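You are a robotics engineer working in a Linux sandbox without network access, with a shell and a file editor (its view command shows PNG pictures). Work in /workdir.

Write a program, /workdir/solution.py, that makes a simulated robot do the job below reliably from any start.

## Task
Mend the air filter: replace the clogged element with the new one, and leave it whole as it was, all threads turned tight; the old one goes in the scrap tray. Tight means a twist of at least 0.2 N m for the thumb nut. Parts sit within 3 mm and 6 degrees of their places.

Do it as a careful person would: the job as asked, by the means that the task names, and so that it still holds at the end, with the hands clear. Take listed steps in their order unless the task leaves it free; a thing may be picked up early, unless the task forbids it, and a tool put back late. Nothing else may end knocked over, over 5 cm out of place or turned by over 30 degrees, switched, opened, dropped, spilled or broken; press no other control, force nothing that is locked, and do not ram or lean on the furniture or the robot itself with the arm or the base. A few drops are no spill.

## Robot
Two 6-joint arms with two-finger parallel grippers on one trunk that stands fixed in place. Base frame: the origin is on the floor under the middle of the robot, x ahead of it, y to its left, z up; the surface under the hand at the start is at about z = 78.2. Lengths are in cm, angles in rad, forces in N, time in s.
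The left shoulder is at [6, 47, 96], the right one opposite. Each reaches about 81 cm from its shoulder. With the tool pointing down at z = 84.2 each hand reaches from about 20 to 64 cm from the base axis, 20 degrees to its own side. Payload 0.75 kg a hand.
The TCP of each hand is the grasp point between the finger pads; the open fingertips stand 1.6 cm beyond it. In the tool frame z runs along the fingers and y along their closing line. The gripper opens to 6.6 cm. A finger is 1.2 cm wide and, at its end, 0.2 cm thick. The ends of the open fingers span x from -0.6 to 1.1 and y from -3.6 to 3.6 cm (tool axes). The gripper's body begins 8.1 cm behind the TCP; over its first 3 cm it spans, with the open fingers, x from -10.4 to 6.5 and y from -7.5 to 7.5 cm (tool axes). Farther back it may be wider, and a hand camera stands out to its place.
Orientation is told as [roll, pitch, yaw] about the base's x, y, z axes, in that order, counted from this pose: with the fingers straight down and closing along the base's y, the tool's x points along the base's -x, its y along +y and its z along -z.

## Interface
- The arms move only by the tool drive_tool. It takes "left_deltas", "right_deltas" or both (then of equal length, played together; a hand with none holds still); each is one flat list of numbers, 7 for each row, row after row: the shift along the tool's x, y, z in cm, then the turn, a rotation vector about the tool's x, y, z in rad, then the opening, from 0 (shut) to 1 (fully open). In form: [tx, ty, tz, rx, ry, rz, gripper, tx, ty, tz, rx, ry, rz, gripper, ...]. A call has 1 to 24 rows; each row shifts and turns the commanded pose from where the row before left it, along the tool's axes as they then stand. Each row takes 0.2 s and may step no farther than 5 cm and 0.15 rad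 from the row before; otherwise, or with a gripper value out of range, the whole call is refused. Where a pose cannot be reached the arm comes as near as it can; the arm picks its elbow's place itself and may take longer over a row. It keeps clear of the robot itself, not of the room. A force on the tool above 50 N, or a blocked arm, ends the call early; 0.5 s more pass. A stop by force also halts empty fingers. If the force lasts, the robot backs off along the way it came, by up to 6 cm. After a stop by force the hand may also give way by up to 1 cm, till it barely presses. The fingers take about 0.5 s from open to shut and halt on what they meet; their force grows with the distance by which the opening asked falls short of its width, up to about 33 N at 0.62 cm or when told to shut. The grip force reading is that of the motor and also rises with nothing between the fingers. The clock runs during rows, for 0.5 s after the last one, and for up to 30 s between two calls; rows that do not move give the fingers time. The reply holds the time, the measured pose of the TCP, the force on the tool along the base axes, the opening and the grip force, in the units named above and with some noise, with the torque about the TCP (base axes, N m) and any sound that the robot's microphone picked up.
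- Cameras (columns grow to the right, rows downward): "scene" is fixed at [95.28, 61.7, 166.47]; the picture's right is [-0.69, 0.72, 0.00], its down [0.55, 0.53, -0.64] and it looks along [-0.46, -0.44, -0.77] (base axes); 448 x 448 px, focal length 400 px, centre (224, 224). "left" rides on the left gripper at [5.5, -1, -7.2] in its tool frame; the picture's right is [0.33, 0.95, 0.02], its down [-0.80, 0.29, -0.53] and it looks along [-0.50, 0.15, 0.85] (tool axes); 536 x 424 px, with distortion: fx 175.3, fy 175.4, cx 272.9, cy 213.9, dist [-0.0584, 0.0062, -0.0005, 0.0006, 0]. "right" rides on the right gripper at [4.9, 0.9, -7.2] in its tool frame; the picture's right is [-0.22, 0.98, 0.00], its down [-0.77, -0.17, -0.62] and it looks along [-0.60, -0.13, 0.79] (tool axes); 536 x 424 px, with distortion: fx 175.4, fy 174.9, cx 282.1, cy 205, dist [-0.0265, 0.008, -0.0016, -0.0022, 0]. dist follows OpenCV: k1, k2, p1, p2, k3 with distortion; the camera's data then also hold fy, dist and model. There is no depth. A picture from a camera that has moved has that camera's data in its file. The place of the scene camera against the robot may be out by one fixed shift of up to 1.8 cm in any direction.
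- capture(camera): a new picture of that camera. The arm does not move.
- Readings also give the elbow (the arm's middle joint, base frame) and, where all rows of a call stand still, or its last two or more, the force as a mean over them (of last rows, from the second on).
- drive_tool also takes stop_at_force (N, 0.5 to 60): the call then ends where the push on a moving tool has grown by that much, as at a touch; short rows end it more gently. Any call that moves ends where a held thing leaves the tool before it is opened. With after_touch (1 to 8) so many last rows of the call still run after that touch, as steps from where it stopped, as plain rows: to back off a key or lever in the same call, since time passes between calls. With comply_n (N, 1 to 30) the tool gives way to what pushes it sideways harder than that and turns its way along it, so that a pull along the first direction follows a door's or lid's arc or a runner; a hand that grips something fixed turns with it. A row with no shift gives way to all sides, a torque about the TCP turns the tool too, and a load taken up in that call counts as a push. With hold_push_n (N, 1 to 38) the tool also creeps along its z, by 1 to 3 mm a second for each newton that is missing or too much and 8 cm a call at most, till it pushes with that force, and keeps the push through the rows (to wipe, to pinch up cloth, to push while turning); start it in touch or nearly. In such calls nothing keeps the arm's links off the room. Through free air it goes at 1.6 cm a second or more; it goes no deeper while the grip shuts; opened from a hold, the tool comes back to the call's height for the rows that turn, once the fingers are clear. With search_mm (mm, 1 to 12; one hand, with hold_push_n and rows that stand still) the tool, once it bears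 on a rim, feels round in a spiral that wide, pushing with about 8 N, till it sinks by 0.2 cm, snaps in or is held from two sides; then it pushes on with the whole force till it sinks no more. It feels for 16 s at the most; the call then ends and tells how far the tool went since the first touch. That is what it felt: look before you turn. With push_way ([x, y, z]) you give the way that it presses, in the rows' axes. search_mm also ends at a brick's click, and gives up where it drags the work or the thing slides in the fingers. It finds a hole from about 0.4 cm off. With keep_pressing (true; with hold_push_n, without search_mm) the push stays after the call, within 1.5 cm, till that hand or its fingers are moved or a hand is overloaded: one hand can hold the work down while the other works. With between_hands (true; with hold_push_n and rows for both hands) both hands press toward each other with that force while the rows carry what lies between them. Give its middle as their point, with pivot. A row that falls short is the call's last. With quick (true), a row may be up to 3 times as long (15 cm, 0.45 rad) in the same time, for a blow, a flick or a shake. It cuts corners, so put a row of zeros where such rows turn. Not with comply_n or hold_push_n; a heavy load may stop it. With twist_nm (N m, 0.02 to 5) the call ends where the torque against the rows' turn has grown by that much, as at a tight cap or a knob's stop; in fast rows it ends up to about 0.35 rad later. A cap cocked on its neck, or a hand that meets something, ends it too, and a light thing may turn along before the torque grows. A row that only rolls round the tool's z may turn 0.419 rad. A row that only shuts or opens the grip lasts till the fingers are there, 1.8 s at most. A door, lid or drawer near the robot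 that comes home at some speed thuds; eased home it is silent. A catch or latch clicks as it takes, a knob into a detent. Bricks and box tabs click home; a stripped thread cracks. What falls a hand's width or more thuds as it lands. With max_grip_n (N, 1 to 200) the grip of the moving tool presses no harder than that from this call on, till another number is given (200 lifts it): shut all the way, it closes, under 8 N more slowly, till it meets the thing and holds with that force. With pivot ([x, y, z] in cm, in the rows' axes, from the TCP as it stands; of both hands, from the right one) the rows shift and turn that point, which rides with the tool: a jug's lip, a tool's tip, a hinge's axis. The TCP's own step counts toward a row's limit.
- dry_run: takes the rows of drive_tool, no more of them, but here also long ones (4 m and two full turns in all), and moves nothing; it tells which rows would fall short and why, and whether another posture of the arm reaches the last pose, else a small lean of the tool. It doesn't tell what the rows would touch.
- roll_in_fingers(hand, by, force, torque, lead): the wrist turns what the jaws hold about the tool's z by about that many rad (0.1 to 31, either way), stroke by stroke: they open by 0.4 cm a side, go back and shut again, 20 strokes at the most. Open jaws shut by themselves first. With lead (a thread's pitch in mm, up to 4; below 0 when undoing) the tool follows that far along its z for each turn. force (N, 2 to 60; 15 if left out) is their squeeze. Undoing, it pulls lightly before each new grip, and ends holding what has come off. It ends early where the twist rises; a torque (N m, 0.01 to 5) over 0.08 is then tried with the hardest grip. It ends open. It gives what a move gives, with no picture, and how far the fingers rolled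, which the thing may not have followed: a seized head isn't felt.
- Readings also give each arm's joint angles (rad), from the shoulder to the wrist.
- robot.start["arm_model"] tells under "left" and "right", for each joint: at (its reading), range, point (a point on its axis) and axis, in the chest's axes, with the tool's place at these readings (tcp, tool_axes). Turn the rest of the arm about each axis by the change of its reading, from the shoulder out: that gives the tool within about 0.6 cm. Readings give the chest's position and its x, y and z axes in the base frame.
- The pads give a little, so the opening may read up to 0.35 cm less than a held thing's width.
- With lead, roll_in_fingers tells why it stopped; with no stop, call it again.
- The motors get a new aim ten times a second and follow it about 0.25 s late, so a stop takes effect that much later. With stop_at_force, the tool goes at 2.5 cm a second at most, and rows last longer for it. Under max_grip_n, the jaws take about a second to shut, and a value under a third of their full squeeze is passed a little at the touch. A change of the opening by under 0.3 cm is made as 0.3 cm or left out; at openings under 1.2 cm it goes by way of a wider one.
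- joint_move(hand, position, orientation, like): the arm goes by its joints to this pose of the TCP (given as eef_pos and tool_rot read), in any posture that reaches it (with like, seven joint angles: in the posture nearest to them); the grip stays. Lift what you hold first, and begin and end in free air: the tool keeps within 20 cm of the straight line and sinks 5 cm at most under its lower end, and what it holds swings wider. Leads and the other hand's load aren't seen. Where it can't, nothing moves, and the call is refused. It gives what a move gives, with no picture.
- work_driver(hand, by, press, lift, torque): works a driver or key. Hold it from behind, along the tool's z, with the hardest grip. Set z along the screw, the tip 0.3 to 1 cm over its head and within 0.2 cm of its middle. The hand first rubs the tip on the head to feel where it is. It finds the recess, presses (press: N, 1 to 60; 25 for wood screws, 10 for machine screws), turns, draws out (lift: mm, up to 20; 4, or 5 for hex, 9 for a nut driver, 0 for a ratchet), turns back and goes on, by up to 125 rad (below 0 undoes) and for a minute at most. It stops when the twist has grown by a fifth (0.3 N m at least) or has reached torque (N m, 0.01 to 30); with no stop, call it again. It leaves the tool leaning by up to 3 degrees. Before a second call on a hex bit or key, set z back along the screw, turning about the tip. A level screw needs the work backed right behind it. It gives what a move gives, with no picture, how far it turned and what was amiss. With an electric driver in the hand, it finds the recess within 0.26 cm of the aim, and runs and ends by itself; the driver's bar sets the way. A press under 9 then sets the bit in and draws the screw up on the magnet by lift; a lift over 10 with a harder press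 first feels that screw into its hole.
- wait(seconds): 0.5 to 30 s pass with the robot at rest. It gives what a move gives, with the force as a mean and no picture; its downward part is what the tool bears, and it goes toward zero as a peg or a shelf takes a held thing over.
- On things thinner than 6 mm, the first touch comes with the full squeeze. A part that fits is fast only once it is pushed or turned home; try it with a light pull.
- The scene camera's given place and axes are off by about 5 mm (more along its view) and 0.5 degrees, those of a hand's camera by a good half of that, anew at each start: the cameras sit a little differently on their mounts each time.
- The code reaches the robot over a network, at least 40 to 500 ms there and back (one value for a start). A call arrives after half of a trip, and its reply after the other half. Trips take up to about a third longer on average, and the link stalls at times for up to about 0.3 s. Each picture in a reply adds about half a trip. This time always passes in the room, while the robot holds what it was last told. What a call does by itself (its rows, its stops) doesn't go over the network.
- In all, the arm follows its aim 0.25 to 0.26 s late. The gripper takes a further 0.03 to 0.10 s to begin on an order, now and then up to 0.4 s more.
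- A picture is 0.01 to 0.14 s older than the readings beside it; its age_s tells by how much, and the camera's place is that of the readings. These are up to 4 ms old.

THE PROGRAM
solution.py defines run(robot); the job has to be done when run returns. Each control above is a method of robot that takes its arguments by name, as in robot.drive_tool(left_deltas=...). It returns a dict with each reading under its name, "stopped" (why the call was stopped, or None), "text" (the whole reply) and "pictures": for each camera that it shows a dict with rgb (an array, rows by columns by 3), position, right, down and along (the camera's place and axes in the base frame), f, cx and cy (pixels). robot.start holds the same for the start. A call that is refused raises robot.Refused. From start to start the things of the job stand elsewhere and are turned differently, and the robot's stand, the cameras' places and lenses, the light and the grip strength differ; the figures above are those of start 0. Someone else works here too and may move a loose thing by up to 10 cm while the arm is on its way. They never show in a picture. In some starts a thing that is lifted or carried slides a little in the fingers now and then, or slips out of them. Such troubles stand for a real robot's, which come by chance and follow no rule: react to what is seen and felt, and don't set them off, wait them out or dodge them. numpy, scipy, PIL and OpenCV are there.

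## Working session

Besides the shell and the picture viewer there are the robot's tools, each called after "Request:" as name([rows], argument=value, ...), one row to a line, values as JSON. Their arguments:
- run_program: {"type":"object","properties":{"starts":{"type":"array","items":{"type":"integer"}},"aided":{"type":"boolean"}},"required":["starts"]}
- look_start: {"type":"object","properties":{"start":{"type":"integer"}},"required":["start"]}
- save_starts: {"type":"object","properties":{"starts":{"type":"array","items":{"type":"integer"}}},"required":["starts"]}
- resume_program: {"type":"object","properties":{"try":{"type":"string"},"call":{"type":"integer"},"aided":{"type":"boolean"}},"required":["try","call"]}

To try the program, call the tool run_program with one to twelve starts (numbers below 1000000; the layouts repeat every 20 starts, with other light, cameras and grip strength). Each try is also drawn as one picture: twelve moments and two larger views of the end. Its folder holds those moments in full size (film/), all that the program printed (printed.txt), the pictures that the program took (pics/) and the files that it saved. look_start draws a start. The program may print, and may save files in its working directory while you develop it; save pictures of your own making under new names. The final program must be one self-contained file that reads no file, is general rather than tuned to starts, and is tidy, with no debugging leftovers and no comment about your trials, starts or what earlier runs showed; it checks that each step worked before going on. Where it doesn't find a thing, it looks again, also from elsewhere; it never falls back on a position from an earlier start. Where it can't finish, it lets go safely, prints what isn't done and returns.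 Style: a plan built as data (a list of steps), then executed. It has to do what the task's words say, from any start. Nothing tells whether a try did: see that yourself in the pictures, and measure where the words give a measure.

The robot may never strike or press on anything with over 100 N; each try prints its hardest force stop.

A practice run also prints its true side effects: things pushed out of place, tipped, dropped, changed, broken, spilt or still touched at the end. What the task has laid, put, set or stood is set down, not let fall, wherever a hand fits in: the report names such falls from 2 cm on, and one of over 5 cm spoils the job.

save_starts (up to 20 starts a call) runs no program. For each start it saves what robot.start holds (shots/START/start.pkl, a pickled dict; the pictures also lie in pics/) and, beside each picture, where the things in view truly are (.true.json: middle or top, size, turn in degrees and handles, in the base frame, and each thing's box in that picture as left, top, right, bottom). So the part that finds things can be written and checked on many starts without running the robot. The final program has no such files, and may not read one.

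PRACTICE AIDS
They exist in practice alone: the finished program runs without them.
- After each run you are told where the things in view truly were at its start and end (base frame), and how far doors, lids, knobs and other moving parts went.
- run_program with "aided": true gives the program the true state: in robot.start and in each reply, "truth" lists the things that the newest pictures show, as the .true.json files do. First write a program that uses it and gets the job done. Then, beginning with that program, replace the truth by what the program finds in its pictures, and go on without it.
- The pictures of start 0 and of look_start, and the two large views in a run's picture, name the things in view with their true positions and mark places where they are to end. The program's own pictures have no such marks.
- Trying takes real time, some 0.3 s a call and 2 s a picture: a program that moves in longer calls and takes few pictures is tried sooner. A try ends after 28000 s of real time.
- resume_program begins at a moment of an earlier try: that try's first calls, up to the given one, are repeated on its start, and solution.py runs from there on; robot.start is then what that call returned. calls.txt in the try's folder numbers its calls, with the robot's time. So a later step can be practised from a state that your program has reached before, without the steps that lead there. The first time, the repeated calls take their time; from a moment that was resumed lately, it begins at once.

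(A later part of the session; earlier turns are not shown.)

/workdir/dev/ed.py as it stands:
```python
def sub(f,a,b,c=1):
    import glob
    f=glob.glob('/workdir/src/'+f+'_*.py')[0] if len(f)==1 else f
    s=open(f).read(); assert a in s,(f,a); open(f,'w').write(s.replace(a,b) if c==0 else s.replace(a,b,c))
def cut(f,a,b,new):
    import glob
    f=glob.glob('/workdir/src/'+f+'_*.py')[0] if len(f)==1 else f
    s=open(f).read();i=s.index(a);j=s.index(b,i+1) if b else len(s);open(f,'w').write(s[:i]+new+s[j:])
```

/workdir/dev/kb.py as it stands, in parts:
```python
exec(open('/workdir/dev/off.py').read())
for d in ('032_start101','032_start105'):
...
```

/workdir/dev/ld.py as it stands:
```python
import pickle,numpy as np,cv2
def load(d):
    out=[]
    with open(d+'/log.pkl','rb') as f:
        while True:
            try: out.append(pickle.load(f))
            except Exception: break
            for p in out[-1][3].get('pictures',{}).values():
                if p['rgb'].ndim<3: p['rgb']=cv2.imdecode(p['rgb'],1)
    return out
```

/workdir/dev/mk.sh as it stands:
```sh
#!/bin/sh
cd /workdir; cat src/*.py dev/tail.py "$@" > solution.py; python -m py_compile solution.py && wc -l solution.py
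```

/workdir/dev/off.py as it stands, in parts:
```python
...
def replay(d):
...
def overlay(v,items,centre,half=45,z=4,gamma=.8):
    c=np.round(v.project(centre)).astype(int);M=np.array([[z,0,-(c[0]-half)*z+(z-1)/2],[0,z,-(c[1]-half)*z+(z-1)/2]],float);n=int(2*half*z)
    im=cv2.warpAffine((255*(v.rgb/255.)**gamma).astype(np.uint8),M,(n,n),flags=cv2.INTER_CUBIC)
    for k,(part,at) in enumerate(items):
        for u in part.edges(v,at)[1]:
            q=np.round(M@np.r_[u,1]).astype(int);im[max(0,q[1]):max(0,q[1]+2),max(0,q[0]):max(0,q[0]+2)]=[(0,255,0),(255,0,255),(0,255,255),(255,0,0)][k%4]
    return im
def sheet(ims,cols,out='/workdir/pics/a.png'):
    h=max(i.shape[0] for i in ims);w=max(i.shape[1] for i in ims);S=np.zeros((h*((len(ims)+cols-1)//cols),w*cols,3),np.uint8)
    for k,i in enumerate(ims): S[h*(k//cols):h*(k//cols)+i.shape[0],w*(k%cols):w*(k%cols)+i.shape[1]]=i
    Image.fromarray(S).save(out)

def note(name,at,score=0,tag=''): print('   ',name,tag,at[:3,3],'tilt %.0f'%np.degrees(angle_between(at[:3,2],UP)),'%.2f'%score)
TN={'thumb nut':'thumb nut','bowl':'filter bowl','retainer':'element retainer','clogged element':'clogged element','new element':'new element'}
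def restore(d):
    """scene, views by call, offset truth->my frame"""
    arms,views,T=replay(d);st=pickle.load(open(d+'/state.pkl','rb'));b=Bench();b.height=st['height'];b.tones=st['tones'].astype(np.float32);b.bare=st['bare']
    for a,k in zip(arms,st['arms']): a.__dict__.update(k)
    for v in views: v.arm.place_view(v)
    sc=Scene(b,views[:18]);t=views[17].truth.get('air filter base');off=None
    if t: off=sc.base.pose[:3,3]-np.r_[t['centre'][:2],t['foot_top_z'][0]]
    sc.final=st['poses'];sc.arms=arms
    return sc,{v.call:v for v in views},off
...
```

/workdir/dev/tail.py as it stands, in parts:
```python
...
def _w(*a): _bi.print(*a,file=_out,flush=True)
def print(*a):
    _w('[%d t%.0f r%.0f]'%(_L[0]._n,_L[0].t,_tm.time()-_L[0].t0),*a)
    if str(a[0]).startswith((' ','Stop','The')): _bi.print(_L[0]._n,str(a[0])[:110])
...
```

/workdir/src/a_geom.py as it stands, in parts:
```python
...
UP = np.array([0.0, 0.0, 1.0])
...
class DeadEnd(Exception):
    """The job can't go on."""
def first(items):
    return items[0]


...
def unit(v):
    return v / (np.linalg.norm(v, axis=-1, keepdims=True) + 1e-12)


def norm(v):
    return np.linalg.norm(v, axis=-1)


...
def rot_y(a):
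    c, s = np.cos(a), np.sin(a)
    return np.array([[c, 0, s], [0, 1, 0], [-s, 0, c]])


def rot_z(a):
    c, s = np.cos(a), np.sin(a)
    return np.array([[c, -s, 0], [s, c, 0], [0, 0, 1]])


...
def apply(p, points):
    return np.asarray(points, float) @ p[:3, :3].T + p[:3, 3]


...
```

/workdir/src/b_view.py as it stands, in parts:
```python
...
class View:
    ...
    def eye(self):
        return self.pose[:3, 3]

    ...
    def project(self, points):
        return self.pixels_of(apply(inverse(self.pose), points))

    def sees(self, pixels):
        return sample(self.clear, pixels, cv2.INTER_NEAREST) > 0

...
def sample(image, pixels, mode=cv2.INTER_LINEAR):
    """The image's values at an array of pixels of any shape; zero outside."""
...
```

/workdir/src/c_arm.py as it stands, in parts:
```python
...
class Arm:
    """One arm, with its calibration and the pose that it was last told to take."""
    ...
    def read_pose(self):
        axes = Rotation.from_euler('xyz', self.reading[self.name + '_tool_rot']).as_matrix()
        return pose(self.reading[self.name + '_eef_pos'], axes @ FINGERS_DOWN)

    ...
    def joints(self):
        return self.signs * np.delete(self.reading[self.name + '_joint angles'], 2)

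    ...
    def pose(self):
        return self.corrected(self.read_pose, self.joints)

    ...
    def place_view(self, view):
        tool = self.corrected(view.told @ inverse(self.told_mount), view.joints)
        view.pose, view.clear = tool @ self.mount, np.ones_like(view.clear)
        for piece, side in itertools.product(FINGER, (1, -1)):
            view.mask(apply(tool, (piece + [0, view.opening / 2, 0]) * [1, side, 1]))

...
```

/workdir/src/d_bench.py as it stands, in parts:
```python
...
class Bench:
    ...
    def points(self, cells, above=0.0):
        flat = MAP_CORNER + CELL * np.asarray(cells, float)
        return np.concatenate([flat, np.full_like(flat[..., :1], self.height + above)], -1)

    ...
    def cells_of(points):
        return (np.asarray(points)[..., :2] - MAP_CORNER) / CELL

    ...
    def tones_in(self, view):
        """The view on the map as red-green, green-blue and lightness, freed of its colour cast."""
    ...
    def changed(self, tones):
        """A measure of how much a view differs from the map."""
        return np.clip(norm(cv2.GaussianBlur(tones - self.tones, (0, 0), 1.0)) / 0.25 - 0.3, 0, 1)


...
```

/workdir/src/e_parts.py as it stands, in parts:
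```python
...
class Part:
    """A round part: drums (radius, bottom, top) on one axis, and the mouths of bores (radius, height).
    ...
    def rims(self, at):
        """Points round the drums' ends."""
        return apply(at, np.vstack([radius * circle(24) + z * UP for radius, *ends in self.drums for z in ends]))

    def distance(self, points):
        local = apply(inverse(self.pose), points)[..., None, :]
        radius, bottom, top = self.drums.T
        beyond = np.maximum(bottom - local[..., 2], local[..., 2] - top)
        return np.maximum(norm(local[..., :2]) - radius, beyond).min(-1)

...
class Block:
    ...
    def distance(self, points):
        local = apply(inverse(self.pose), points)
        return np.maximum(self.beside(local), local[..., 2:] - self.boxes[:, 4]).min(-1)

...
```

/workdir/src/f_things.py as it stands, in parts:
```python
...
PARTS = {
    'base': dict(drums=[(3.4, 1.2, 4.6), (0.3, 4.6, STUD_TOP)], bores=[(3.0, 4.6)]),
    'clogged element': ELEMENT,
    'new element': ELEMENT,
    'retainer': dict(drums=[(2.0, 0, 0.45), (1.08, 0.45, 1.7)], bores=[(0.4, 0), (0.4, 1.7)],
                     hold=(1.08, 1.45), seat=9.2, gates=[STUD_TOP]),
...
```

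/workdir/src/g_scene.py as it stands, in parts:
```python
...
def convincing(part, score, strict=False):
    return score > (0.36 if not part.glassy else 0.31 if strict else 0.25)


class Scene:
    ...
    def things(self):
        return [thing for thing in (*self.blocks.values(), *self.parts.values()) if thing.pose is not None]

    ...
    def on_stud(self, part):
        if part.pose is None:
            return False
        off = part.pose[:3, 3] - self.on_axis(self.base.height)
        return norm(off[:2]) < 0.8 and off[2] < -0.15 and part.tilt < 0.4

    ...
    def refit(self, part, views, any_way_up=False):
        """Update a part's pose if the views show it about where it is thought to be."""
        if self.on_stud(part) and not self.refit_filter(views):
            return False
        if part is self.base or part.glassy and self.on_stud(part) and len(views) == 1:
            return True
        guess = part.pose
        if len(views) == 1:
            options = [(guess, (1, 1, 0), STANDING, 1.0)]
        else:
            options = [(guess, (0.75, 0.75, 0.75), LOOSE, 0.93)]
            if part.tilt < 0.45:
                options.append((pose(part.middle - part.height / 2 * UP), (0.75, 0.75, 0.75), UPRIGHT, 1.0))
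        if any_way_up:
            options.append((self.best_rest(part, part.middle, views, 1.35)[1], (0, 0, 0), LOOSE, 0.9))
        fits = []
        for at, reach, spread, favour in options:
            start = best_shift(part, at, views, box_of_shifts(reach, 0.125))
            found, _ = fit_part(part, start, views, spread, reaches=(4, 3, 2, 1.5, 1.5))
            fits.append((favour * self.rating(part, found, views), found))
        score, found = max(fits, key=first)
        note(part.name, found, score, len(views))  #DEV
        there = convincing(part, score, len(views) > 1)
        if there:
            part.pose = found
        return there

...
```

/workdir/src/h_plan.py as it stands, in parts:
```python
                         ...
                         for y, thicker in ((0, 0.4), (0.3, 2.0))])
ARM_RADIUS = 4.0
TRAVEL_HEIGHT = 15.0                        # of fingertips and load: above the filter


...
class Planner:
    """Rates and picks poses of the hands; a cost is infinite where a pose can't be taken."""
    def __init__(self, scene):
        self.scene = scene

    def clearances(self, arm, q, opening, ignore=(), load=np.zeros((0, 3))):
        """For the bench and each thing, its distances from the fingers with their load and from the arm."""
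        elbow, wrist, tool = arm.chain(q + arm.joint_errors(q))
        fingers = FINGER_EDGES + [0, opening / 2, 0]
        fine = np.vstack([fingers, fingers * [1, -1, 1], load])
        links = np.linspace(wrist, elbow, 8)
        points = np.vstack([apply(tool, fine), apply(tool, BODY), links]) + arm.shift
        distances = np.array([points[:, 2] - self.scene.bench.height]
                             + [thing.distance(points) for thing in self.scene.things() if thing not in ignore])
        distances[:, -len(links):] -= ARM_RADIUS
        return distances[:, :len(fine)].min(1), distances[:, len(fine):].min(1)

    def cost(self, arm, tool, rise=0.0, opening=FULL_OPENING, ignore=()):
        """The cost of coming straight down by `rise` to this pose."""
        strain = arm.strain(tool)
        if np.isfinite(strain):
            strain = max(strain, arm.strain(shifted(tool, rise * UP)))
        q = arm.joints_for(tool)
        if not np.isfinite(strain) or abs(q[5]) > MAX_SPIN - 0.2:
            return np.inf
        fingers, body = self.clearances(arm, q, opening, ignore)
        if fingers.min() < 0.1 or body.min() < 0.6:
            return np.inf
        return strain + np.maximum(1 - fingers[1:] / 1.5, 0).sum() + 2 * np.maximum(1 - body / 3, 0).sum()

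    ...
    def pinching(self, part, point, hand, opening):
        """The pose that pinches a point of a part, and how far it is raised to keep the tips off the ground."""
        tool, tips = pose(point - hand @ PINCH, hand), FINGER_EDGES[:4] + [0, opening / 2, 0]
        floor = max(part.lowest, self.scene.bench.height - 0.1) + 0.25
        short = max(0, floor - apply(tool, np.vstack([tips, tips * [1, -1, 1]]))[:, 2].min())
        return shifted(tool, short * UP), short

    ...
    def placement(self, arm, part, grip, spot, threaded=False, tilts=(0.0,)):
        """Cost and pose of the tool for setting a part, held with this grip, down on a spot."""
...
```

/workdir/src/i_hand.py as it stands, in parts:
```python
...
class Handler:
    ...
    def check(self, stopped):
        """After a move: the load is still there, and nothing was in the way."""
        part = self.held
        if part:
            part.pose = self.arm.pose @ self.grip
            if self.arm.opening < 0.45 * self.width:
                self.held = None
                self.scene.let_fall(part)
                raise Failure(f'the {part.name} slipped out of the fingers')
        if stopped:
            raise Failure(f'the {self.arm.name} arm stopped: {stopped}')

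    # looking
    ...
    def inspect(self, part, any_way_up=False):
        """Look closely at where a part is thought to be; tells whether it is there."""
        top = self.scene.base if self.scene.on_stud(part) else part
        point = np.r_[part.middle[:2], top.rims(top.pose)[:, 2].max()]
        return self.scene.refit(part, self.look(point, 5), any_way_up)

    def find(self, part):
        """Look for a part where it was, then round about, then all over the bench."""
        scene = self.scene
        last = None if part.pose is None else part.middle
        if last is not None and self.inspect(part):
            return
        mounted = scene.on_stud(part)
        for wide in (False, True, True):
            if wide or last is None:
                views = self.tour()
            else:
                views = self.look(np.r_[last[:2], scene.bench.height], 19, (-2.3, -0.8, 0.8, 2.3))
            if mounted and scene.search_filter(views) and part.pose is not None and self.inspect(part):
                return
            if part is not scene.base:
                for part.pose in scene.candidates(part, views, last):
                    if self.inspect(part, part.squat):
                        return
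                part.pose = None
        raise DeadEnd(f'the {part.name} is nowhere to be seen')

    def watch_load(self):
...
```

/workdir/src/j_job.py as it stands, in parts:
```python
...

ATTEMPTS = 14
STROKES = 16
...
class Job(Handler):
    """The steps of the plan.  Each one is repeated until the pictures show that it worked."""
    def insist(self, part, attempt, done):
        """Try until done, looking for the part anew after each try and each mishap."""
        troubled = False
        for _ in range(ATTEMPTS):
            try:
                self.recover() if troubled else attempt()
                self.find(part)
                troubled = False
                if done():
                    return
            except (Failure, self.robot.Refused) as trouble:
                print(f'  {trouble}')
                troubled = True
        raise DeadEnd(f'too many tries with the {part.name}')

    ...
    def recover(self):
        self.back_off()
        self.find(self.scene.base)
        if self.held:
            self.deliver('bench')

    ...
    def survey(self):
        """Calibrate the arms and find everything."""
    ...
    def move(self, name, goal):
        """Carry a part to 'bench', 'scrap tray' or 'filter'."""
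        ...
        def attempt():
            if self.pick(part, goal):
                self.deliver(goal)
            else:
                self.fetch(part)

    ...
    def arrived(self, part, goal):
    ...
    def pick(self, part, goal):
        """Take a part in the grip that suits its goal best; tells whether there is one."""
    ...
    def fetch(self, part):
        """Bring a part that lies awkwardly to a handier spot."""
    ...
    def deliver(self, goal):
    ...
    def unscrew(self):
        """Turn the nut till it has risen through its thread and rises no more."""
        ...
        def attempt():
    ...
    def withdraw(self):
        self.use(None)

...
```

```bash
cd /workdir && cat > dev/fp.py <<'EOF'
exec(open('/workdir/dev/off.py').read())
import collections
S=[];note=lambda n,at,s=0,tag='':S.append((s,at))
sc,V,off=restore('/workdir/runs/032_start103');rng=np.random.default_rng(0);R=collections.defaultdict(list)
calls=sorted(V)
def pair(n): i=max(k for k,c in enumerate(calls) if c<=n);return [V[calls[i-1]],V[calls[i]]]
def through(p,at,views):
    out=[]
    for v in views:
        pts=0.6*p.rims(at)+0.4*apply(at,p.height/2*UP);pts=pts[v.sees(v.project(pts))]
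        g=v.eye+(pts-v.eye)*(sc.bench.height-v.eye[2])/(pts[:,2:]-v.eye[2])
        t,c=sc.bench.tones_in(v);cells=sc.bench.cells_of(g)
        out+=list(sample(sc.bench.changed(t).astype(np.float32),cells)[sample(c,cells)>.9])
    return np.mean(out) if out else -1
for n,xy in [(100,(51.5,18)),(162,(50,16.3)),(210,(46,22)),(407,(41,22.5)),(456,(41.8,22.7)),(484,(40.5,21.2))]:
    vs=pair(n)
    for name in ('thumb nut','retainer','new element','bowl'):
        p=sc.parts[name];keep=p.pose
        for k in range(3):
            a=rng.uniform(0,6.28);c=np.r_[xy,0]+(4.5+p.radius)*rot_z(a)[:,0];ax=rot_z(rng.uniform(0,6.28))@rot_y(np.pi/2)
            c[2]=sc.bench.height+p.radius
            for m in (2,1):
                p.pose=pose(c-ax[:,2]*p.height/2,ax);sc.refit(p,vs[:m],p.squat and m==2);R[name,m].append(S[-1][0])
                if m==2: R[name,'thr'].append(through(p,S[-1][1],vs))
        p.pose=keep
for k,v in R.items(): print(k,np.sort(v)[[9,-4,-3,-2,-1]])
p=sc.parts['bowl'];ax=rot_z(np.radians(-151))@rot_y(np.pi/2);p.pose=pose([52.1,34.8,81.17],ax)
for n in (552,580,653):
    sc.refit(p,pair(n));s=S[-1];sc.refit(p,pair(n)[:1]);a=S[-1][0];sc.refit(p,pair(n)[1:]);print('bowl %.2f single %.2f %.2f thr %.2f'%(s[0],a,S[-1][0],through(p,s[1],pair(n))))
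sheet([overlay(v,[(p,s[1])],apply(s[1],3.5*UP),half=70,z=3) for v in pair(653)],2)
EOF
python dev/fp.py
```

```text
('thumb nut', 2) [0.21 0.27 0.3  0.31 0.32]
('thumb nut', 'thr') [0.4  0.81 0.94 1.   1.  ]
('thumb nut', 1) [0.1  0.14 0.15 0.15 0.2 ]
('retainer', 2) [0.19 0.3  0.33 0.36 0.42]
('retainer', 'thr') [0.54 0.82 0.9  0.9  0.94]
('retainer', 1) [0.05 0.08 0.09 0.09 0.33]
('new element', 2) [0.05 0.07 0.09 0.11 0.11]
('new element', 'thr') [0.32 0.42 0.43 0.49 0.82]
('new element', 1) [0.07 0.11 0.11 0.13 0.17]
('bowl', 2) [0.05 0.09 0.09 0.13 0.14]
('bowl', 'thr') [0.42 0.64 0.65 0.65 0.7 ]
('bowl', 1) [0.06 0.09 0.13 0.15 0.17]
bowl 0.27 single 0.20 0.41 thr 0.98
bowl 0.26 single 0.43 0.19 thr 0.98
bowl 0.28 single 0.43 0.21 thr 0.98
```

View /workdir/pics/a.png

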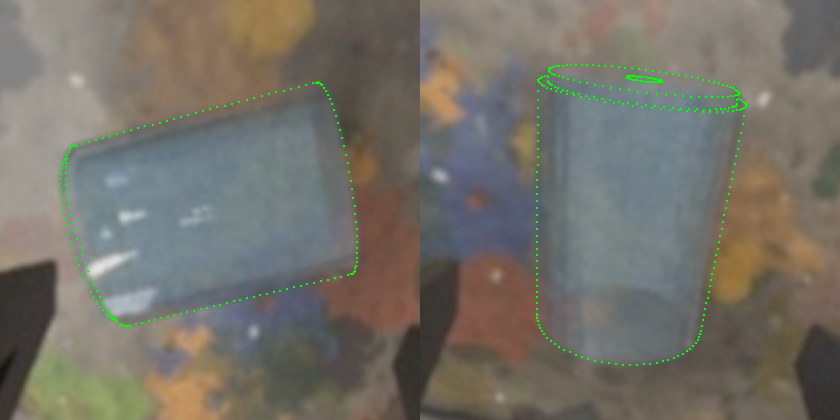

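```bash
cd /workdir/dev && cat > e_next.py <<'EOF'
from ed import *
sub('g',"""        there = convincing(part, score, len(views) > 1)
""","""        faint = found[2, 2] < 0.9 and (part.glassy or len(views) == 1)      # on its side it shows fewer clear edges
        there = convincing(part, score * (1.45 if faint else 1), len(views) > 1)
""")
sub('h',"ARM_RADIUS = 4.0\n","ARM_RADIUS = 4.0\nSTAND_FRONT, STAND_TOP = 15.0, 92.0         # of the robot's own stand\n")
sub('h',"""        self.scene = scene

    def clearances(self, arm, q, opening, ignore=(), load=np.zeros((0, 3))):
        \"\"\"For the bench and each thing, its distances from the fingers with their load and from the arm.\"\"\"
""","""        self.scene = scene
        self.snags = []                     # arms and their joint angles where moves were stopped

    def clearances(self, arm, q, opening, ignore=(), load=np.zeros((0, 3))):
        \"\"\"For the bench, the stand and each thing, its distances from the loaded fingers and from the arm.\"\"\"
""")
sub('h',"""        distances = np.array([points[:, 2] - self.scene.bench.height]
                             + [thing.distance(points) for thing in self.scene.things() if thing not in ignore])
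""","""        x, _, z = points.T
        distances = np.array([z - self.scene.bench.height, np.maximum(x - STAND_FRONT, z - STAND_TOP)]
                             + [thing.distance(points) for thing in self.scene.things() if thing not in ignore])
""")
sub('h',"""        return strain + np.maximum(1 - fingers[1:] / 1.5, 0).sum()""","""        strain += sum(2 * max(0, 1 - norm(q - there) / 0.6) for snagged, there in self.snags if snagged is arm)
        return strain + np.maximum(1 - fingers[1:] / 1.5, 0).sum()""")
sub('i',"""        if stopped:
            raise Failure""","""        if stopped:
            self.planner.snags.append((self.arm, self.arm.joints))
            raise Failure""")
sub('i','''    def find(self, part):
        """Look for a part where it was, then round about, then all over the bench."""
        scene = self.scene
        last = None if part.pose is None else part.middle
        if last is not None and self.inspect(part):
            return
        mounted = scene.on_stud(part)
''','''    def find(self, part, in_doubt=False):
        """Look for a part where it was, and search for it; in doubt, the search comes first."""
        before = part.pose

        def still_there():
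            part.pose = before
            return before is not None and self.inspect(part)

        in_doubt = in_doubt and not self.scene.on_stud(part)
        if not (self.search(part) or still_there() if in_doubt else still_there() or self.search(part)):
            raise DeadEnd(f'the {part.name} is nowhere to be seen')

    def search(self, part):
        """Look for a part round about its last place, then all over the bench."""
        scene = self.scene
        last, mounted = None if part.pose is None else part.middle, scene.on_stud(part)
''')
sub('i',"""part.pose is not None and self.inspect(part):
                return
""","""part.pose is not None and self.inspect(part):
                return True
""")
sub('i',"""                    if self.inspect(part, part.squat):
                        return
                part.pose = None
        raise DeadEnd(f'the {part.name} is nowhere to be seen')
""","""                    if self.inspect(part, part.squat):
                        return True
                part.pose = None
        return False
""")
sub('i',"""        in_doubt = in_doubt and not self.scene.on_stud(part)
        if not (self.search(part) or still_there() if in_doubt else still_there() or self.search(part)):
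""","""        if in_doubt and not self.scene.on_stud(part):
            found = self.search(part) or still_there()
        else:
            found = still_there() or self.search(part)
        if not found:
""")
sub('j',"""        troubled = False
        for _ in range(ATTEMPTS):
            try:
                self.recover() if troubled else attempt()
                self.find(part)
""","""        troubled, mishaps = False, 0
        for _ in range(ATTEMPTS):
            try:
                self.recover() if troubled else attempt()
                self.find(part, in_doubt=troubled and mishaps % 3 == 0)
""")
sub('j',"                troubled = True\n","                troubled, mishaps = True, mishaps + 1\n")
sub('j',"ATTEMPTS = 14","ATTEMPTS = 20")
EOF
python e_next.py
cat > x6.py <<'EOF'
def _run(robot):
    j=Job(robot);j.survey();sc=j.scene;pl=j.planner;rng=np.random.default_rng(int(sc.scale*1e5))
    def once(p,f):
        j.insist(p,f,lambda:True)
    def lay(name,tilt):
        p=sc.parts[name]
        def f():
            j.deliveries=lambda arm,part,grip,goal,spots:min([(*pl.placement(arm,part,grip,s,False,(tilt,)),False) for e,s in spots],key=first)
            try: j.pick(p,'bench') and j.deliver('bench')
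            finally: del j.deliveries
        once(p,f)
        if sc.on_stud(p): j.move(name,'bench');once(p,f)
        _w('C laid',name,'%.2f'%p.tilt)
    def forced(name,slope):
        p=sc.parts[name];skew=rng.choice([0.1,0.6]);a=p.pose[:3,2]*[1,1,0]
        def f():
            if slope: pl.pinching=lambda part,pt,h,o:(lambda t,s:(t,s+5*max(0,slope-abs(h[2,1]))*5))(*Planner.pinching(pl,part,pt,h,o))
            else: pl.pinching=lambda part,pt,h,o:(lambda t,s:(t,s+5*(abs(np.arccos(min(1,abs(h[:,1]@unit(a))))-skew)>.2)))(*Planner.pinching(pl,part,pt,h,o))
            try:
                if slope: j.pick(p,'bench') and j.deliver('bench')
                else: j.fetch(p)
            finally: del pl.pinching
        once(p,f);_w('C forced',name,slope,skew,'%.2f'%p.tilt)
        if not j.arrived(p,'bench'): j.move(name,'bench')
        _w('C done',name)
    j.unscrew()
    for name,tilt,slope in [('thumb nut',np.pi/2,0),('thumb nut',0.8,0),('bowl',np.pi/2,0.55),('retainer',np.pi/2,0),('retainer',2.2,0),('new element',np.pi/2,0.35)]:
        try: lay(name,tilt);forced(name,slope)
        except DeadEnd as e: print('  DEAD %s'%e)
    j.withdraw()
EOF
cat > t6.sh <<'EOF'
for d in /workdir/runs/$1*; do echo == ${d##*_}; grep -E "^C|fetch|anyhow|slope -?0.[1-9]|^\[.*\]   |heard" $d/notes.txt | sed -E 's/new element/el/; s/thumb nut/nut/; s/ t[0-9]+ r[0-9]+//; s/tilt 0 0.00//; s/(fetch|pick)([^[]*)\[[^]]*\]/\1\2/; s/ +/ /g' | cut -c1-90 | tr '\n' ';' | sed 's/C done[^;]*;/\n/g'; echo; done
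EOF
cd ..; dev/mk.sh dev/x6.py
```

```text
2039 solution.py
```

Request:
run_program(starts=[106,105,103,101,100,102], aided=true)

```text
start 106: the program ran to its end; ended at 1870 s after 1430 calls; force stops 0; side effects: none; picture: runs/033_start106/film.png
truly, at the start (base frame, cm): air filter base middle [46.5, 6.6, 84.5], turned -63.0 degrees; new element middle [48.4, 24.0, 81.8], turned -82.0 degrees; element retainer middle [46.5, 6.6, 88.1], turned -63.0 degrees; filter bowl middle [46.5, 6.6, 85.8], turned -63.0 degrees; thumb nut middle [46.5, 6.6, 90.2], turned -63.0 degrees; clogged element middle [46.5, 6.6, 84.8], turned -63.0 degrees; scrap top [49.2, -16.4, 78.7], turned -77.0 degrees; scrap tray middle [49.2, -16.4, 79.7], turned -77.0 degrees; spares board middle [48.4, 22.9, 78.8], turned -86.0 degrees; air filter leaflet middle [41.3, 58.1, 92.4], turned -79.0 degrees; used cotton swab middle [67.9, 28.1, 78.5], turned -77.0 degrees
truly, at the end (base frame, cm): air filter base middle [47.1, 7.4, 84.5], turned -62.0 degrees; new element middle [56.9, 24.2, 80.8], turned -156.0 degrees; element retainer middle [55.3, -4.0, 79.1], turned -25.0 degrees; filter bowl middle [38.3, 16.3, 81.9], turned 172.0 degrees; thumb nut middle [39.4, 23.1, 79.0], turned -62.0 degrees; clogged element middle [47.1, 7.5, 84.8], turned -61.0 degrees; scrap top [49.2, -16.6, 78.7], turned -77.0 degrees; air filter leaflet middle [41.3, 58.1, 92.4], turned -79.0 degrees; spares board middle [48.5, 22.9, 78.8], turned -86.0 degrees; scrap tray middle [49.2, -16.6, 79.7], turned -77.0 degrees
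truly, parts that move: airbrush needle stop turns from 0 (shut) to 360 (open) degrees: 0 at the start, 0 to 0 on the way, 0 at the end; airbrush air button slides from 0 (shut) to 2 (open) mm: -0 at the start, -0 to -0 on the way, -0 at the end
115   the left arm stopped: it does not get to the height
182   the left arm stopped: it does not get to the height
413   no hand gets at the thumb nut
463   the thumb nut is not where it was
840   the right arm stopped: it does not get to the height
864   the right arm stopped: it does not get to the height
885   the right arm stopped: it does not get to the height
919   the right arm stopped: stopped in row 3 (right hand): the held thing left the tool; the commanded pose is no
965   the fingers missed the retainer
1007   the right arm stopped: it does not get to the height
1047   the fingers missed the retainer
1086   the right arm stopped: it does not get to the height
1108   the fingers missed the retainer
1180   the right arm stopped: it does not get to the height
1180   DEAD too many tries with the retainer
1185   the retainer is not where it was
1227   the right arm stopped: stopped in row 1 (right hand): the held thing left the tool; the commanded pose is no
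1275   the fingers missed the retainer
1311   the retainer is not where it was
1334   the retainer is not where it was

start 105: the program ran to its end; ended at 897 s after 666 calls; force stops 0; side effects: none; picture: runs/033_start105/film.png
truly, at the start (base frame, cm): air filter base middle [34.3, 11.6, 84.6], turned -112.0 degrees; new element middle [42.0, 24.1, 81.9], turned 45.0 degrees; element retainer middle [34.3, 11.6, 88.1], turned -112.0 degrees; filter bowl middle [34.3, 11.6, 85.9], turned -112.0 degrees; thumb nut middle [34.3, 11.6, 90.2], turned -86.0 degrees; clogged element middle [34.3, 11.6, 84.8], turned -112.0 degrees; scrap top [41.4, -13.0, 79.0], turned -83.0 degrees; scrap tray middle [41.4, -13.0, 80.2], turned -83.0 degrees; spares board middle [39.6, 26.9, 79.1], turned -98.0 degrees; airbrush needle stop middle [56.0, -27.4, 79.2], turned to 0.0 degrees (shut 0.0, open 360.0)
truly, at the end (base frame, cm): air filter base middle [34.3, 11.5, 84.6], turned -112.0 degrees; new element middle [36.2, -1.8, 81.1], turned 8.0 degrees; element retainer middle [29.8, -0.6, 79.4], turned -66.0 degrees; filter bowl middle [47.0, 7.1, 82.1], turned 21.0 degrees; thumb nut middle [50.0, 20.9, 79.3], turned 134.0 degrees; clogged element middle [34.2, 11.6, 84.8], turned -112.0 degrees; scrap top [41.4, -13.0, 79.0], turned -83.0 degrees; air filter leaflet middle [42.5, 57.6, 92.2], turned -102.0 degrees; spares board middle [39.6, 26.9, 79.1], turned -98.0 degrees; scrap tray middle [41.4, -13.0, 80.2], turned -83.0 degrees; airbrush middle [55.0, -33.8, 79.5], turned -87.0 degrees; airbrush needle stop middle [56.0, -27.4, 79.2], turned to 0.0 degrees (shut 0.0, open 360.0)
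truly, parts that move: airbrush needle stop turns from 0 (shut) to 360 (open) degrees: 0 at the start, 0 to 0 on the way, 0 at the end; airbrush air button slides from 0 (shut) to 2 (open) mm: -0 at the start, -0 to -0 on the way, -0 at the end

start 103: the program ran to its end; ended at 2191 s after 1162 calls; force stops 0; side effects: af keeper on the floor; picture: runs/033_start103/film.png
truly, at the start (base frame, cm): air filter base middle [37.9, 10.4, 84.7], turned -27.0 degrees; new element middle [39.0, 32.8, 82.0], turned 95.0 degrees; element retainer middle [37.9, 10.4, 88.2], turned -27.0 degrees; filter bowl middle [37.9, 10.4, 86.0], turned -27.0 degrees; thumb nut middle [37.9, 10.4, 90.2], turned -27.0 degrees; clogged element middle [37.9, 10.4, 84.9], turned -27.0 degrees; scrap top [41.9, -10.1, 79.1], turned -99.0 degrees; scrap tray middle [41.9, -10.1, 80.2], turned -99.0 degrees; spares board middle [35.5, 31.7, 79.1], turned -75.0 degrees
truly, at the end (base frame, cm): 
truly, parts that move: airbrush needle stop turns from 0 (shut) to 360 (open) degrees: 0 at the start, 0 to 0 on the way, 0 at the end; airbrush air button slides from 0 (shut) to 2 (open) mm: -0 at the start, -0 to -0 on the way, -0 at the end
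455   no hand gets at the thumb nut
492   no hand gets at the thumb nut
507   no hand gets at the thumb nut
541   the thumb nut is not where it was
559   no hand gets at the thumb nut
705   DEAD there is no room for the thumb nut
708   the thumb nut is not where it was
713   the thumb nut slipped out of the fingers
855   the thumb nut slipped out of the fingers
1057   DEAD there is no room for the retainer
1066   the fingers missed the retainer
1074   DEAD there is no room for the retainer

start 101: the program ran to its end; ended at 1285 s after 933 calls; force stops 0; side effects: none; picture: runs/033_start101/film.png
truly, at the start (base frame, cm): air filter base middle [39.5, -9.3, 84.4], turned -46.0 degrees; new element middle [46.9, 15.7, 81.8], turned -92.0 degrees; element retainer middle [39.5, -9.3, 87.9], turned -46.0 degrees; filter bowl middle [39.5, -9.3, 85.6], turned -46.0 degrees; thumb nut middle [39.5, -9.3, 89.9], turned -110.0 degrees; clogged element middle [39.5, -9.3, 84.6], turned -46.0 degrees; scrap top [41.0, -37.0, 78.8], turned -74.0 degrees; spares board middle [46.7, 12.9, 78.8], turned -145.0 degrees; scrap tray middle [41.0, -37.0, 80.0], turned -74.0 degrees; air hose middle [66.7, -2.3, 79.2]; used cotton swab middle [67.2, 6.5, 78.6], turned -93.0 degrees; airbrush needle stop middle [57.7, -41.8, 78.9], turned to 0.0 degrees (shut 0.0, open 360.0); air filter leaflet middle [46.9, 45.3, 92.6], turned -94.0 degrees; airbrush middle [56.3, -48.2, 79.2], turned -91.0 degrees
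truly, at the end (base frame, cm): air filter base middle [39.4, -9.3, 84.4], turned -46.0 degrees; new element middle [33.4, 3.8, 80.8], turned 127.0 degrees; element retainer middle [32.9, -18.9, 79.2], turned 136.0 degrees; filter bowl middle [41.2, -24.0, 81.9], turned -123.0 degrees; thumb nut middle [48.2, -18.0, 79.1], turned 140.0 degrees; clogged element middle [39.4, -9.3, 84.6], turned -47.0 degrees; scrap top [37.5, -37.9, 78.8], turned -74.0 degrees; air filter leaflet middle [46.9, 45.3, 92.6], turned -94.0 degrees; scrap tray middle [37.5, -37.9, 80.0], turned -74.0 degrees; airbrush needle stop middle [57.7, -41.8, 78.9], turned to 0.0 degrees (shut 0.0, open 360.0)
truly, parts that move: airbrush needle stop turns from 0 (shut) to 360 (open) degrees: 0 at the start, 0 to 0 on the way, 0 at the end; airbrush air button slides from 0 (shut) to 2 (open) mm: -0 at the start, -0 to -0 on the way, -0 at the end; paint mixer shaft turns from 0 (shut) to 360 (open) degrees: -0 at the start, -0 to -0 on the way, -0 at the end; airbrush paint lever turns from 0 (shut) to 22 (open) degrees: -0 at the start, -0 to -0 on the way, -0 at the end; paint mixer switch slides from 0 (shut) to 5 (open) mm: 0 at the start, 0 to 0 on the way, 0 at the end
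223   the thumb nut slipped out of the fingers
267   the fingers missed the thumb nut
579   the right arm stopped: stopped (right hand): the held thing left the tool; the commanded pose is now the mea
581   the bowl slipped out of the fingers
776   the right arm stopped: stopped in row 4 (right hand): the held thing left the tool; the commanded pose is no
784   DEAD there is no room for the retainer
787   the retainer is not where it was
791   the retainer slipped out of the fingers

start 100: the program ran to its end; ended at 1695 s after 948 calls; force stops 0; side effects: none; picture: runs/033_start100/film.png
truly, at the start (base frame, cm): air filter base middle [46.9, -10.9, 84.3], turned -80.0 degrees; new element middle [37.7, 13.9, 81.6], turned -164.0 degrees; element retainer middle [46.9, -10.9, 87.9], turned -80.0 degrees; filter bowl middle [46.9, -10.9, 85.6], turned -80.0 degrees; thumb nut middle [46.9, -10.9, 89.9], turned -80.0 degrees; clogged element middle [46.9, -10.9, 84.6], turned -80.0 degrees; scrap top [41.7, -28.2, 78.6], turned -126.0 degrees; spares board middle [35.7, 16.1, 78.7], turned -92.0 degrees; scrap tray middle [41.7, -28.2, 79.6], turned -126.0 degrees
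truly, at the end (base frame, cm): air filter base middle [47.0, -10.9, 84.3], turned -79.0 degrees; new element middle [56.9, -29.4, 80.7], turned 179.0 degrees; element retainer middle [28.3, 18.1, 79.0], turned 146.0 degrees; filter bowl middle [35.7, -16.8, 81.8], turned 150.0 degrees; thumb nut middle [35.1, -7.7, 78.9], turned 172.0 degrees; clogged element middle [47.0, -10.9, 84.6], turned -79.0 degrees; scrap top [41.7, -28.2, 78.6], turned -126.0 degrees; air filter leaflet middle [38.8, 49.0, 91.4], turned -94.0 degrees; scrap tray middle [41.7, -28.2, 79.6], turned -126.0 degrees; spares board middle [35.7, 16.1, 78.7], turned -92.0 degrees
truly, parts that move: airbrush needle stop turns from 0 (shut) to 360 (open) degrees: 0 at the start, 0 to 0 on the way, 0 at the end; airbrush air button slides from 0 (shut) to 2 (open) mm: -0 at the start, -0 to -0 on the way, -0 at the end; airbrush paint lever turns from 0 (shut) to 22 (open) degrees: -0 at the start, -0 to -0 on the way, -0 at the end
529   the right arm stopped: stopped in row 4 (right hand): the held thing left the tool; the commanded pose is no
551   the right arm stopped: it does not get to the height
581   the fingers missed the retainer
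615   the right arm stopped: stopped in row 1 (right hand): the held thing left the tool; the commanded pose is no
639   the right arm stopped: it does not get to the height
662   the right arm stopped: it does not get to the height
704   the fingers missed the retainer
730   the fingers missed the retainer
769   the right arm stopped: it does not get to the height
801   the right arm stopped: it does not get to the height
817   DEAD too many tries with the retainer
828   the fingers missed the retainer
876   DEAD there is no room for the retainer

start 102: the program ran to its end; ended at 1645 s after 949 calls; force stops 1, the hardest at 50 N; side effects: none; picture: runs/033_start102/film.png
truly, at the start (base frame, cm): air filter base middle [42.3, 2.9, 83.7], turned -104.0 degrees; new element middle [41.7, 21.7, 81.0], turned -153.0 degrees; element retainer middle [42.3, 2.9, 87.3], turned -104.0 degrees; filter bowl middle [42.3, 2.9, 85.0], turned -104.0 degrees; thumb nut middle [42.3, 2.9, 89.4], turned -104.0 degrees; clogged element middle [42.3, 2.9, 84.0], turned -104.0 degrees; scrap top [44.9, -18.4, 77.9], turned -98.0 degrees; spares board middle [40.1, 19.7, 78.0], turned -89.0 degrees; scrap tray middle [44.9, -18.4, 79.0], turned -98.0 degrees; air filter leaflet middle [41.4, 50.5, 91.0], turned -81.0 degrees; used cotton swab middle [62.8, 17.1, 77.7], turned -84.0 degrees
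truly, at the end (base frame, cm): air filter base middle [42.2, 3.1, 83.7], turned -104.0 degrees; new element middle [49.8, 16.2, 80.0], turned 154.0 degrees; element retainer middle [31.8, -5.9, 78.3], turned 23.0 degrees; filter bowl middle [30.6, 5.2, 81.1], turned -25.0 degrees; thumb nut middle [30.5, 16.0, 78.2], turned -18.0 degrees; clogged element middle [42.2, 3.1, 84.0], turned -104.0 degrees; scrap top [44.9, -18.4, 77.9], turned -98.0 degrees; air filter leaflet middle [41.4, 50.5, 91.0], turned -81.0 degrees; spares board middle [40.1, 19.7, 78.0], turned -89.0 degrees; scrap tray middle [44.9, -18.4, 79.0], turned -98.0 degrees
truly, parts that move: airbrush needle stop turns from 0 (shut) to 360 (open) degrees: 0 at the start, 0 to 0 on the way, 0 at the end; airbrush air button slides from 0 (shut) to 2 (open) mm: -0 at the start, -0 to -0 on the way, -0 at the end
570   the retainer slipped out of the fingers
615   the fingers missed the retainer
638   the right arm stopped: stopped in row 4 (right hand): the held thing left the tool; the commanded pose is no
680   the right arm stopped: stopped in row 3 (right hand): the force on the tool passed its limit at 50 N (the re
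713   the right arm stopped: it does not get to the height
890   the left arm stopped: out of reach
```

```bash
cd /workdir && sh dev/t6.sh 033
```

```text
== start100
C laid nut 1.56; 222 fetch right tilt 9 0.80 ; 229 anyhow [ 3.7 1.43 -0.45] ;C forced nut 0 0.6 1.58; 246 pick right slope -0.13 tilt 37 4.45 ;
C laid nut 0.00; 326 fetch right tilt 9 0.82 ; 333 anyhow [3.99 2.8 0. ] ;C forced nut 0 0.6 0.00;
C laid bowl 1.55; 392 pick right slope 0.50 tilt 39 8.63 ;C forced bowl 0.55 0.1 0.00;
C laid retainer 3.12; 492 fetch right tilt 0 0.08 ; 501 anyhow [5.06 3.5 0.05] ;C forced retainer 0 0.1 2.21;[529] the right arm stopped: stopped in row 4 (right hand): the held thing left the tool; ;[551] the right arm stopped: it does not get to the height;[581] the fingers missed the retainer;[615] the right arm stopped: stopped in row 1 (right hand): the held thing left the tool; ;[639] the right arm stopped: it does not get to the height;[662] the right arm stopped: it does not get to the height;[704] the fingers missed the retainer;[730] the fingers missed the retainer;[769] the right arm stopped: it does not get to the height;[801] the right arm stopped: it does not get to the height;[817] DEAD too many tries with the retainer;[828] the fingers missed the retainer;C laid retainer 2.20; 863 fetch right tilt 0 0.95 ; 874 anyhow [4.76 2.63 0. ] ;[876] DEAD there is no room for the retainer;C laid el 1.54; 908 pick right slope -0.26 tilt 37 10.50 ;C forced el 0.35 0.6 0.00;

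== start101
C laid nut 1.56; 207 fetch right tilt 17 1.10 ; 215 anyhow [4.14 2.41 0.1 ] ;[223] the nut slipped out of the fingers;C forced nut 0 0.6 1.61;[267] the fingers missed the nut;
C laid nut 0.74; 468 fetch right tilt 9 3.09 ; 475 anyhow [4.21 2.7 0. ] ;C forced nut 0 0.1 0.17;
C laid bowl 1.57; 562 pick right slope 0.50 tilt 40 9.67 ; [579 joint_move] heard: thud | stopped (right hand): the held thing left the tool; the co;[579] the right arm stopped: stopped (right hand): the held thing left the tool; the comma;[581] the bowl slipped out of the fingers;C forced bowl 0.55 0.1 1.57; 674 pick right slope 0.38 tilt 41 4.05 ;
C laid retainer 2.22; 769 fetch right tilt 9 1.00 ; 775 anyhow [ 5.13 2.55 -0.5 ] ;[776] the right arm stopped: stopped in row 4 (right hand): the held thing left the tool; ;[784] DEAD there is no room for the retainer; [786 drive_tool] heard: thud;[787] the retainer is not where it was;[791] the retainer slipped out of the fingers;C laid retainer 0.00; 826 fetch right tilt 0 0.48 ; 833 anyhow [4.97 3.7 0. ] ;C forced retainer 0 0.1 0.00;
C laid el 1.56; 889 pick left slope 0.26 tilt 23 12.61 ;C forced el 0.35 0.6 0.00;

== start102
C laid nut 1.54; 243 fetch left tilt 0 0.17 ; 249 anyhow [2.9 1.44 0.05] ;C forced nut 0 0.1 1.56;
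C laid nut 0.70; 352 fetch left tilt 0 0.98 ; 359 anyhow [4.33 2.77 0. ] ;C forced nut 0 0.1 0.26;
C laid bowl 1.56; 444 pick left slope -0.50 tilt 39 11.12 ;C forced bowl 0.55 0.1 0.00;
C laid retainer 2.20; 562 fetch right tilt 0 0.95 ; 569 anyhow [4.84 2.58 0. ] ;[570] the retainer slipped out of the fingers;C forced retainer 0 0.1 2.20;[615] the fingers missed the retainer;[638] the right arm stopped: stopped in row 4 (right hand): the held thing left the tool; ;[680] the right arm stopped: stopped in row 3 (right hand): the force on the tool passed i;[713] the right arm stopped: it does not get to the height; 782 pick right slope 0.11 tilt 37 10.63 ;
C laid retainer 0.00; 836 fetch right tilt 0 0.07 ; 846 anyhow [5.1 3.8 0. ] ;C forced retainer 0 0.6 0.00;
[890] the left arm stopped: out of reach;C laid el 0.00;C forced el 0.35 0.1 0.00;

== start103
C laid nut 1.56; 225 fetch left tilt 17 0.84 ; 241 anyhow [3.64 1.42 0.4 ] ;C forced nut 0 0.6 2.36;[455] no hand gets at the nut;[492] no hand gets at the nut;[507] no hand gets at the nut;[541] the nut is not where it was;[559] no hand gets at the nut;[705] DEAD there is no room for the nut; [707 drive_tool] heard: thud;[708] the nut is not where it was;[713] the nut slipped out of the fingers;C laid nut 3.10; 750 fetch left tilt 9 1.57 ; 758 anyhow [4.02 2.77 0. ] ;C forced nut 0 0.1 3.12;[855] the nut slipped out of the fingers;
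C laid bowl 1.57; 931 pick left slope -0.50 tilt 30 12.37 ;C forced bowl 0.55 0.6 0.00;
C laid retainer 3.14; 1048 fetch left tilt 0 1.47 ; 1055 anyhow [4.99 3.65 0.05] ;[1057] DEAD there is no room for the retainer;[1066] the fingers missed the retainer;[1074] DEAD there is no room for the retainer; [1090 joint_move] heard: thud, thud;C laid el 1.54; 1107 pick left slope 0.26 tilt 17 15.42 ;C forced el 0.35 0.1 0.00;

== start105
C laid nut 1.57; 201 fetch right tilt 0 0.15 ; 208 anyhow [2.81 1.4 0.05] ;C forced nut 0 0.1 1.47;
C laid nut 0.62; 306 fetch left tilt 9 0.80 ; 314 anyhow [4.29 2.68 0.15] ;C forced nut 0 0.6 0.09;
C laid bowl 1.57; 378 pick left slope -0.50 tilt 39 10.97 ;C forced bowl 0.55 0.1 0.00;
C laid retainer 3.14; 470 fetch right tilt 0 0.14 ; 478 anyhow [4.97 3.62 0. ] ;C forced retainer 0 0.6 2.22;
C laid retainer 0.00; 553 fetch right tilt 0 0.15 ; 561 anyhow [4.96 3.64 0.05] ;C forced retainer 0 0.6 0.00;
C laid el 1.64; 614 pick left slope 0.26 tilt 20 14.90 ;C forced el 0.35 0.1 0.00;

== start106
[115] the left arm stopped: it does not get to the height;[182] the left arm stopped: it does not get to the height;C laid nut 1.54; 281 fetch left tilt 0 0.13 ; 288 anyhow [ 2.86 1.44 -0.05] ;C forced nut 0 0.1 0.84;[413] no hand gets at the nut;[463] the nut is not where it was;
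C laid nut 0.71; 589 fetch left tilt 9 0.89 ; 601 anyhow [4.41 2.8 0.3 ] ;C forced nut 0 0.6 0.32;
C laid bowl 1.56; 692 pick left slope 0.50 tilt 39 9.70 ;C forced bowl 0.55 0.6 0.00;
C laid retainer 2.21; 784 fetch right tilt 17 1.08 ; 794 anyhow [ 5.25 3.28 -0.2 ] ;C forced retainer 0 0.6 2.21;[840] the right arm stopped: it does not get to the height;[864] the right arm stopped: it does not get to the height; 880 pick right slope 0.11 tilt 19 11.59 ;[885] the right arm stopped: it does not get to the height;[919] the right arm stopped: stopped in row 3 (right hand): the held thing left the tool; ; 953 pick right slope -0.11 tilt 37 10.72 ;[965] the fingers missed the retainer; 999 pick right slope -0.21 tilt 39 11.33 ;[1007] the right arm stopped: it does not get to the height; 1034 pick right slope -0.21 tilt 39 12.98 ;[1047] the fingers missed the retainer; 1081 pick right slope -0.21 tilt 16 13.44 ;[1086] the right arm stopped: it does not get to the height; 1102 pick right slope 0.21 tilt 30 13.90 ;[1108] the fingers missed the retainer; 1138 fetch left tilt 34 2.18 ; 1147 anyhow [ 5.37 3.36 -0.2 ] ;[1180] the right arm stopped: it does not get to the height;[1180] DEAD too many tries with the retainer;[1185] the retainer is not where it was;C laid retainer 2.21; 1220 fetch right tilt 17 1.09 ;[1227] the right arm stopped: stopped in row 1 (right hand): the held thing left the tool;;C forced retainer 0 0.6 3.13;[1275] the fingers missed the retainer; 1308 fetch right tilt 34 5.13 ;[1311] the retainer is not where it was; 1328 fetch left tilt 43 5.14 ;[1334] the retainer is not where it was;
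C laid el 1.56; 1396 pick left slope -0.26 tilt 30 11.11 ;C forced el 0.35 0.6 0.00;
```

```bash
cd /workdir && f(){ grep -v -E "step |regrip|filter|search" runs/033_start$1/notes.txt | sed -E 's/new element/el/; s/thumb nut/nut/; s/ +/ /g' | cut -c1-130; }; f 103 | awk '{n=$1; gsub(/[^0-9]/,"",n)} (n+0>=243 && n+0<=492)' | head -14; cat > dev/zz.py <<'EOF'
exec(open('/workdir/dev/off.py').read())
L=load('/workdir/runs/'+sys.argv[1]);a=Arm(types.SimpleNamespace(start=L[0][3]),'left')
for n,name,kw,r in L:
    if int(sys.argv[2])<=n<=int(sys.argv[3]) and name=='drive_tool':
        a.reading=r;d=np.reshape(kw['left_deltas'],(-1,7));print(n,'dz %.2f'%-d[:,2].sum(),'z %.2f'%a.read_pose[2,3],'q',np.round(a.joints[1:3],3).tolist(),end=' | ')
EOF
python dev/zz.py 033_start106 98 116
```

```text
 243 nut held [46.11 18.06 83.45] tilt 90 0.34 | true [46.6, 18.9] z0 81.8 tilt 90 yaw 10.0
 243 put [47.15 18.37 81.58] tilt 23 0.57 
 245 nut held [46.13 18.26 84.77] tilt 88 0.40 | true [47.6, 18.3] z0 83.6 tilt 89 yaw -105.0
 247 down [46.13 18.3 79.82] tilt 90 -0.35 
 256 nut 2 [45.6 17.63 80.48] tilt 85 0.09 | true [47.0, 15.9] z0 78.2 tilt 90 yaw 75.0
 275 nut 2 [45.73 -3.24 80.43] tilt 59 0.32 | true [47.0, 15.9] z0 78.2 tilt 90 yaw 75.0
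 283 nut 2 [45.82 15.69 79.93] tilt 80 0.34 | true [47.0, 15.9] z0 78.2 tilt 90 yaw 75.0
 289 nut 2 [45.8 15.96 79.92] tilt 84 0.35 | true [47.0, 15.9] z0 78.2 tilt 90 yaw 75.0
 356 nut 2 [48.85 -6.78 80.64] tilt 107 0.32 | true [47.0, 15.9] z0 78.2 tilt 90 yaw 75.0
 362 nut 2 [48.45 -6.82 81.2 ] tilt 116 0.28 | true [47.0, 15.9] z0 78.2 tilt 90 yaw 75.0
 372 nut 2 [41.06 8.9 79.49] tilt 42 0.35 | true [47.0, 15.9] z0 78.2 tilt 90 yaw 75.0
 439 nut 2 [48.87 -6.78 80.57] tilt 107 0.33 | true [47.0, 15.9] z0 78.2 tilt 90 yaw 75.0
 445 nut 2 [49.91 -5.13 80.44] tilt 92 0.28 | true [47.0, 15.9] z0 78.2 tilt 90 yaw 75.0
 455 nut 2 [41.21 9.58 80.79] tilt 135 0.39 | true [47.0, 15.9] z0 78.2 tilt 90 yaw 75.0
98 dz -0.00 z 91.14 q [0.897, 0.641] | 99 dz 4.26 z 91.17 q [0.885, 0.66] | 100 dz -0.00 z 91.26 q [0.887, 0.654] | 101 dz 0.61 z 91.26 q [0.887, 0.654] | 102 dz -0.00 z 91.49 q [0.887, 0.648] | 104 dz -0.00 z 91.20 q [0.885, 0.66] | 106 dz 1.40 z 92.95 q [0.881, 0.607] | 107 dz -0.29 z 92.25 q [0.883, 0.627] | 108 dz -0.02 z 92.25 q [0.883, 0.627] | 109 dz -0.05 z 91.72 q [0.876, 0.658] | 110 dz 0.50 z 92.86 q [0.874, 0.625] | 111 dz -0.55 z 91.72 q [0.873, 0.667] | 112 dz 0.54 z 93.10 q [0.869, 0.625] | 113 dz -0.69 z 91.61 q [0.866, 0.682] | 114 dz 0.66 z 93.13 q [0.862, 0.639] | 115 dz -0.84 z 91.60 q [0.866, 0.684] | 116 dz -0.40 z 91.69 q [0.864, 0.682] | 
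```

```bash
cd /workdir && cat > dev/col.py <<'EOF'
exec(open('/workdir/dev/off.py').read())
import re
note=lambda *a,**k:None
for d in sys.argv[1:]:
    d='/workdir/runs/'+d;arms,views,T=replay(d);st=pickle.load(open(d+'/state.pkl','rb'))
    for a,k in zip(arms,st['arms']): a.__dict__.update(k)
    V={v.call:v for v in views};out=[]
    for name in ('thumb nut','retainer'):
        p=Part(name,scale=st['scale'],**PARTS[name]);C=[]
        for m in re.finditer(r'^ +(\d+) %s 2 \[(.*?)\] tilt (\d+) ([\d.]+)'%name,open(d+'/notes.txt').read(),re.M):
            if int(m[3])<5 and float(m[4])>.5 and int(m[1]) in V:
                v=V[int(m[1])];v.arm.place_view(v);at=pose(np.array(m[2].split(),float));px=v.project(0.7*p.rims(at)+0.3*apply(at,p.height/2*UP))
                C.append(np.log(sample(v.image,px)[v.sees(px)]+8))
        if C:
            c=np.vstack(C);out.append('%s rg %s gb %s'%(name[:3],np.percentile(c[:,0]-c[:,1],[10,50,90]),np.percentile(c[:,1]-c[:,2],[10,50,90])))
    print(d[-3:],*out)
EOF
for d in 033_start100 033_start101 033_start103 033_start105 028_start58 028_start62 028_start63 028_start71; do python dev/col.py $d; done
```

```text
100 thu rg [0.2  0.25 0.29] gb [0.46 0.62 0.67]
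101 thu rg [0.15 0.19 0.22] gb [0.57 0.72 0.78] ret rg [0.5  0.57 0.64] gb [0.5  0.75 1.  ]
103 thu rg [0.11 0.18 0.21] gb [0.67 1.1  1.2 ]
105 thu rg [0.24 0.26 0.28] gb [0.43 0.51 0.55] ret rg [0.71 0.82 0.92] gb [0.31 0.58 0.76]
t58 thu rg [0.22 0.33 0.38] gb [0.49 0.67 0.75] ret rg [0.5  0.57 0.75] gb [0.28 0.46 0.62]
t62 thu rg [0.19 0.23 0.26] gb [0.87 1.09 1.21] ret rg [0.49 0.57 0.67] gb [0.28 0.47 0.61]
t63 thu rg [0.18 0.27 0.29] gb [0.5  0.73 0.8 ] ret rg [0.49 0.67 0.72] gb [0.2  0.47 0.64]
t71 thu rg [0.17 0.24 0.28] gb [0.64 0.91 0.98] ret rg [0.44 0.52 0.59] gb [0.44 0.68 0.77]
```

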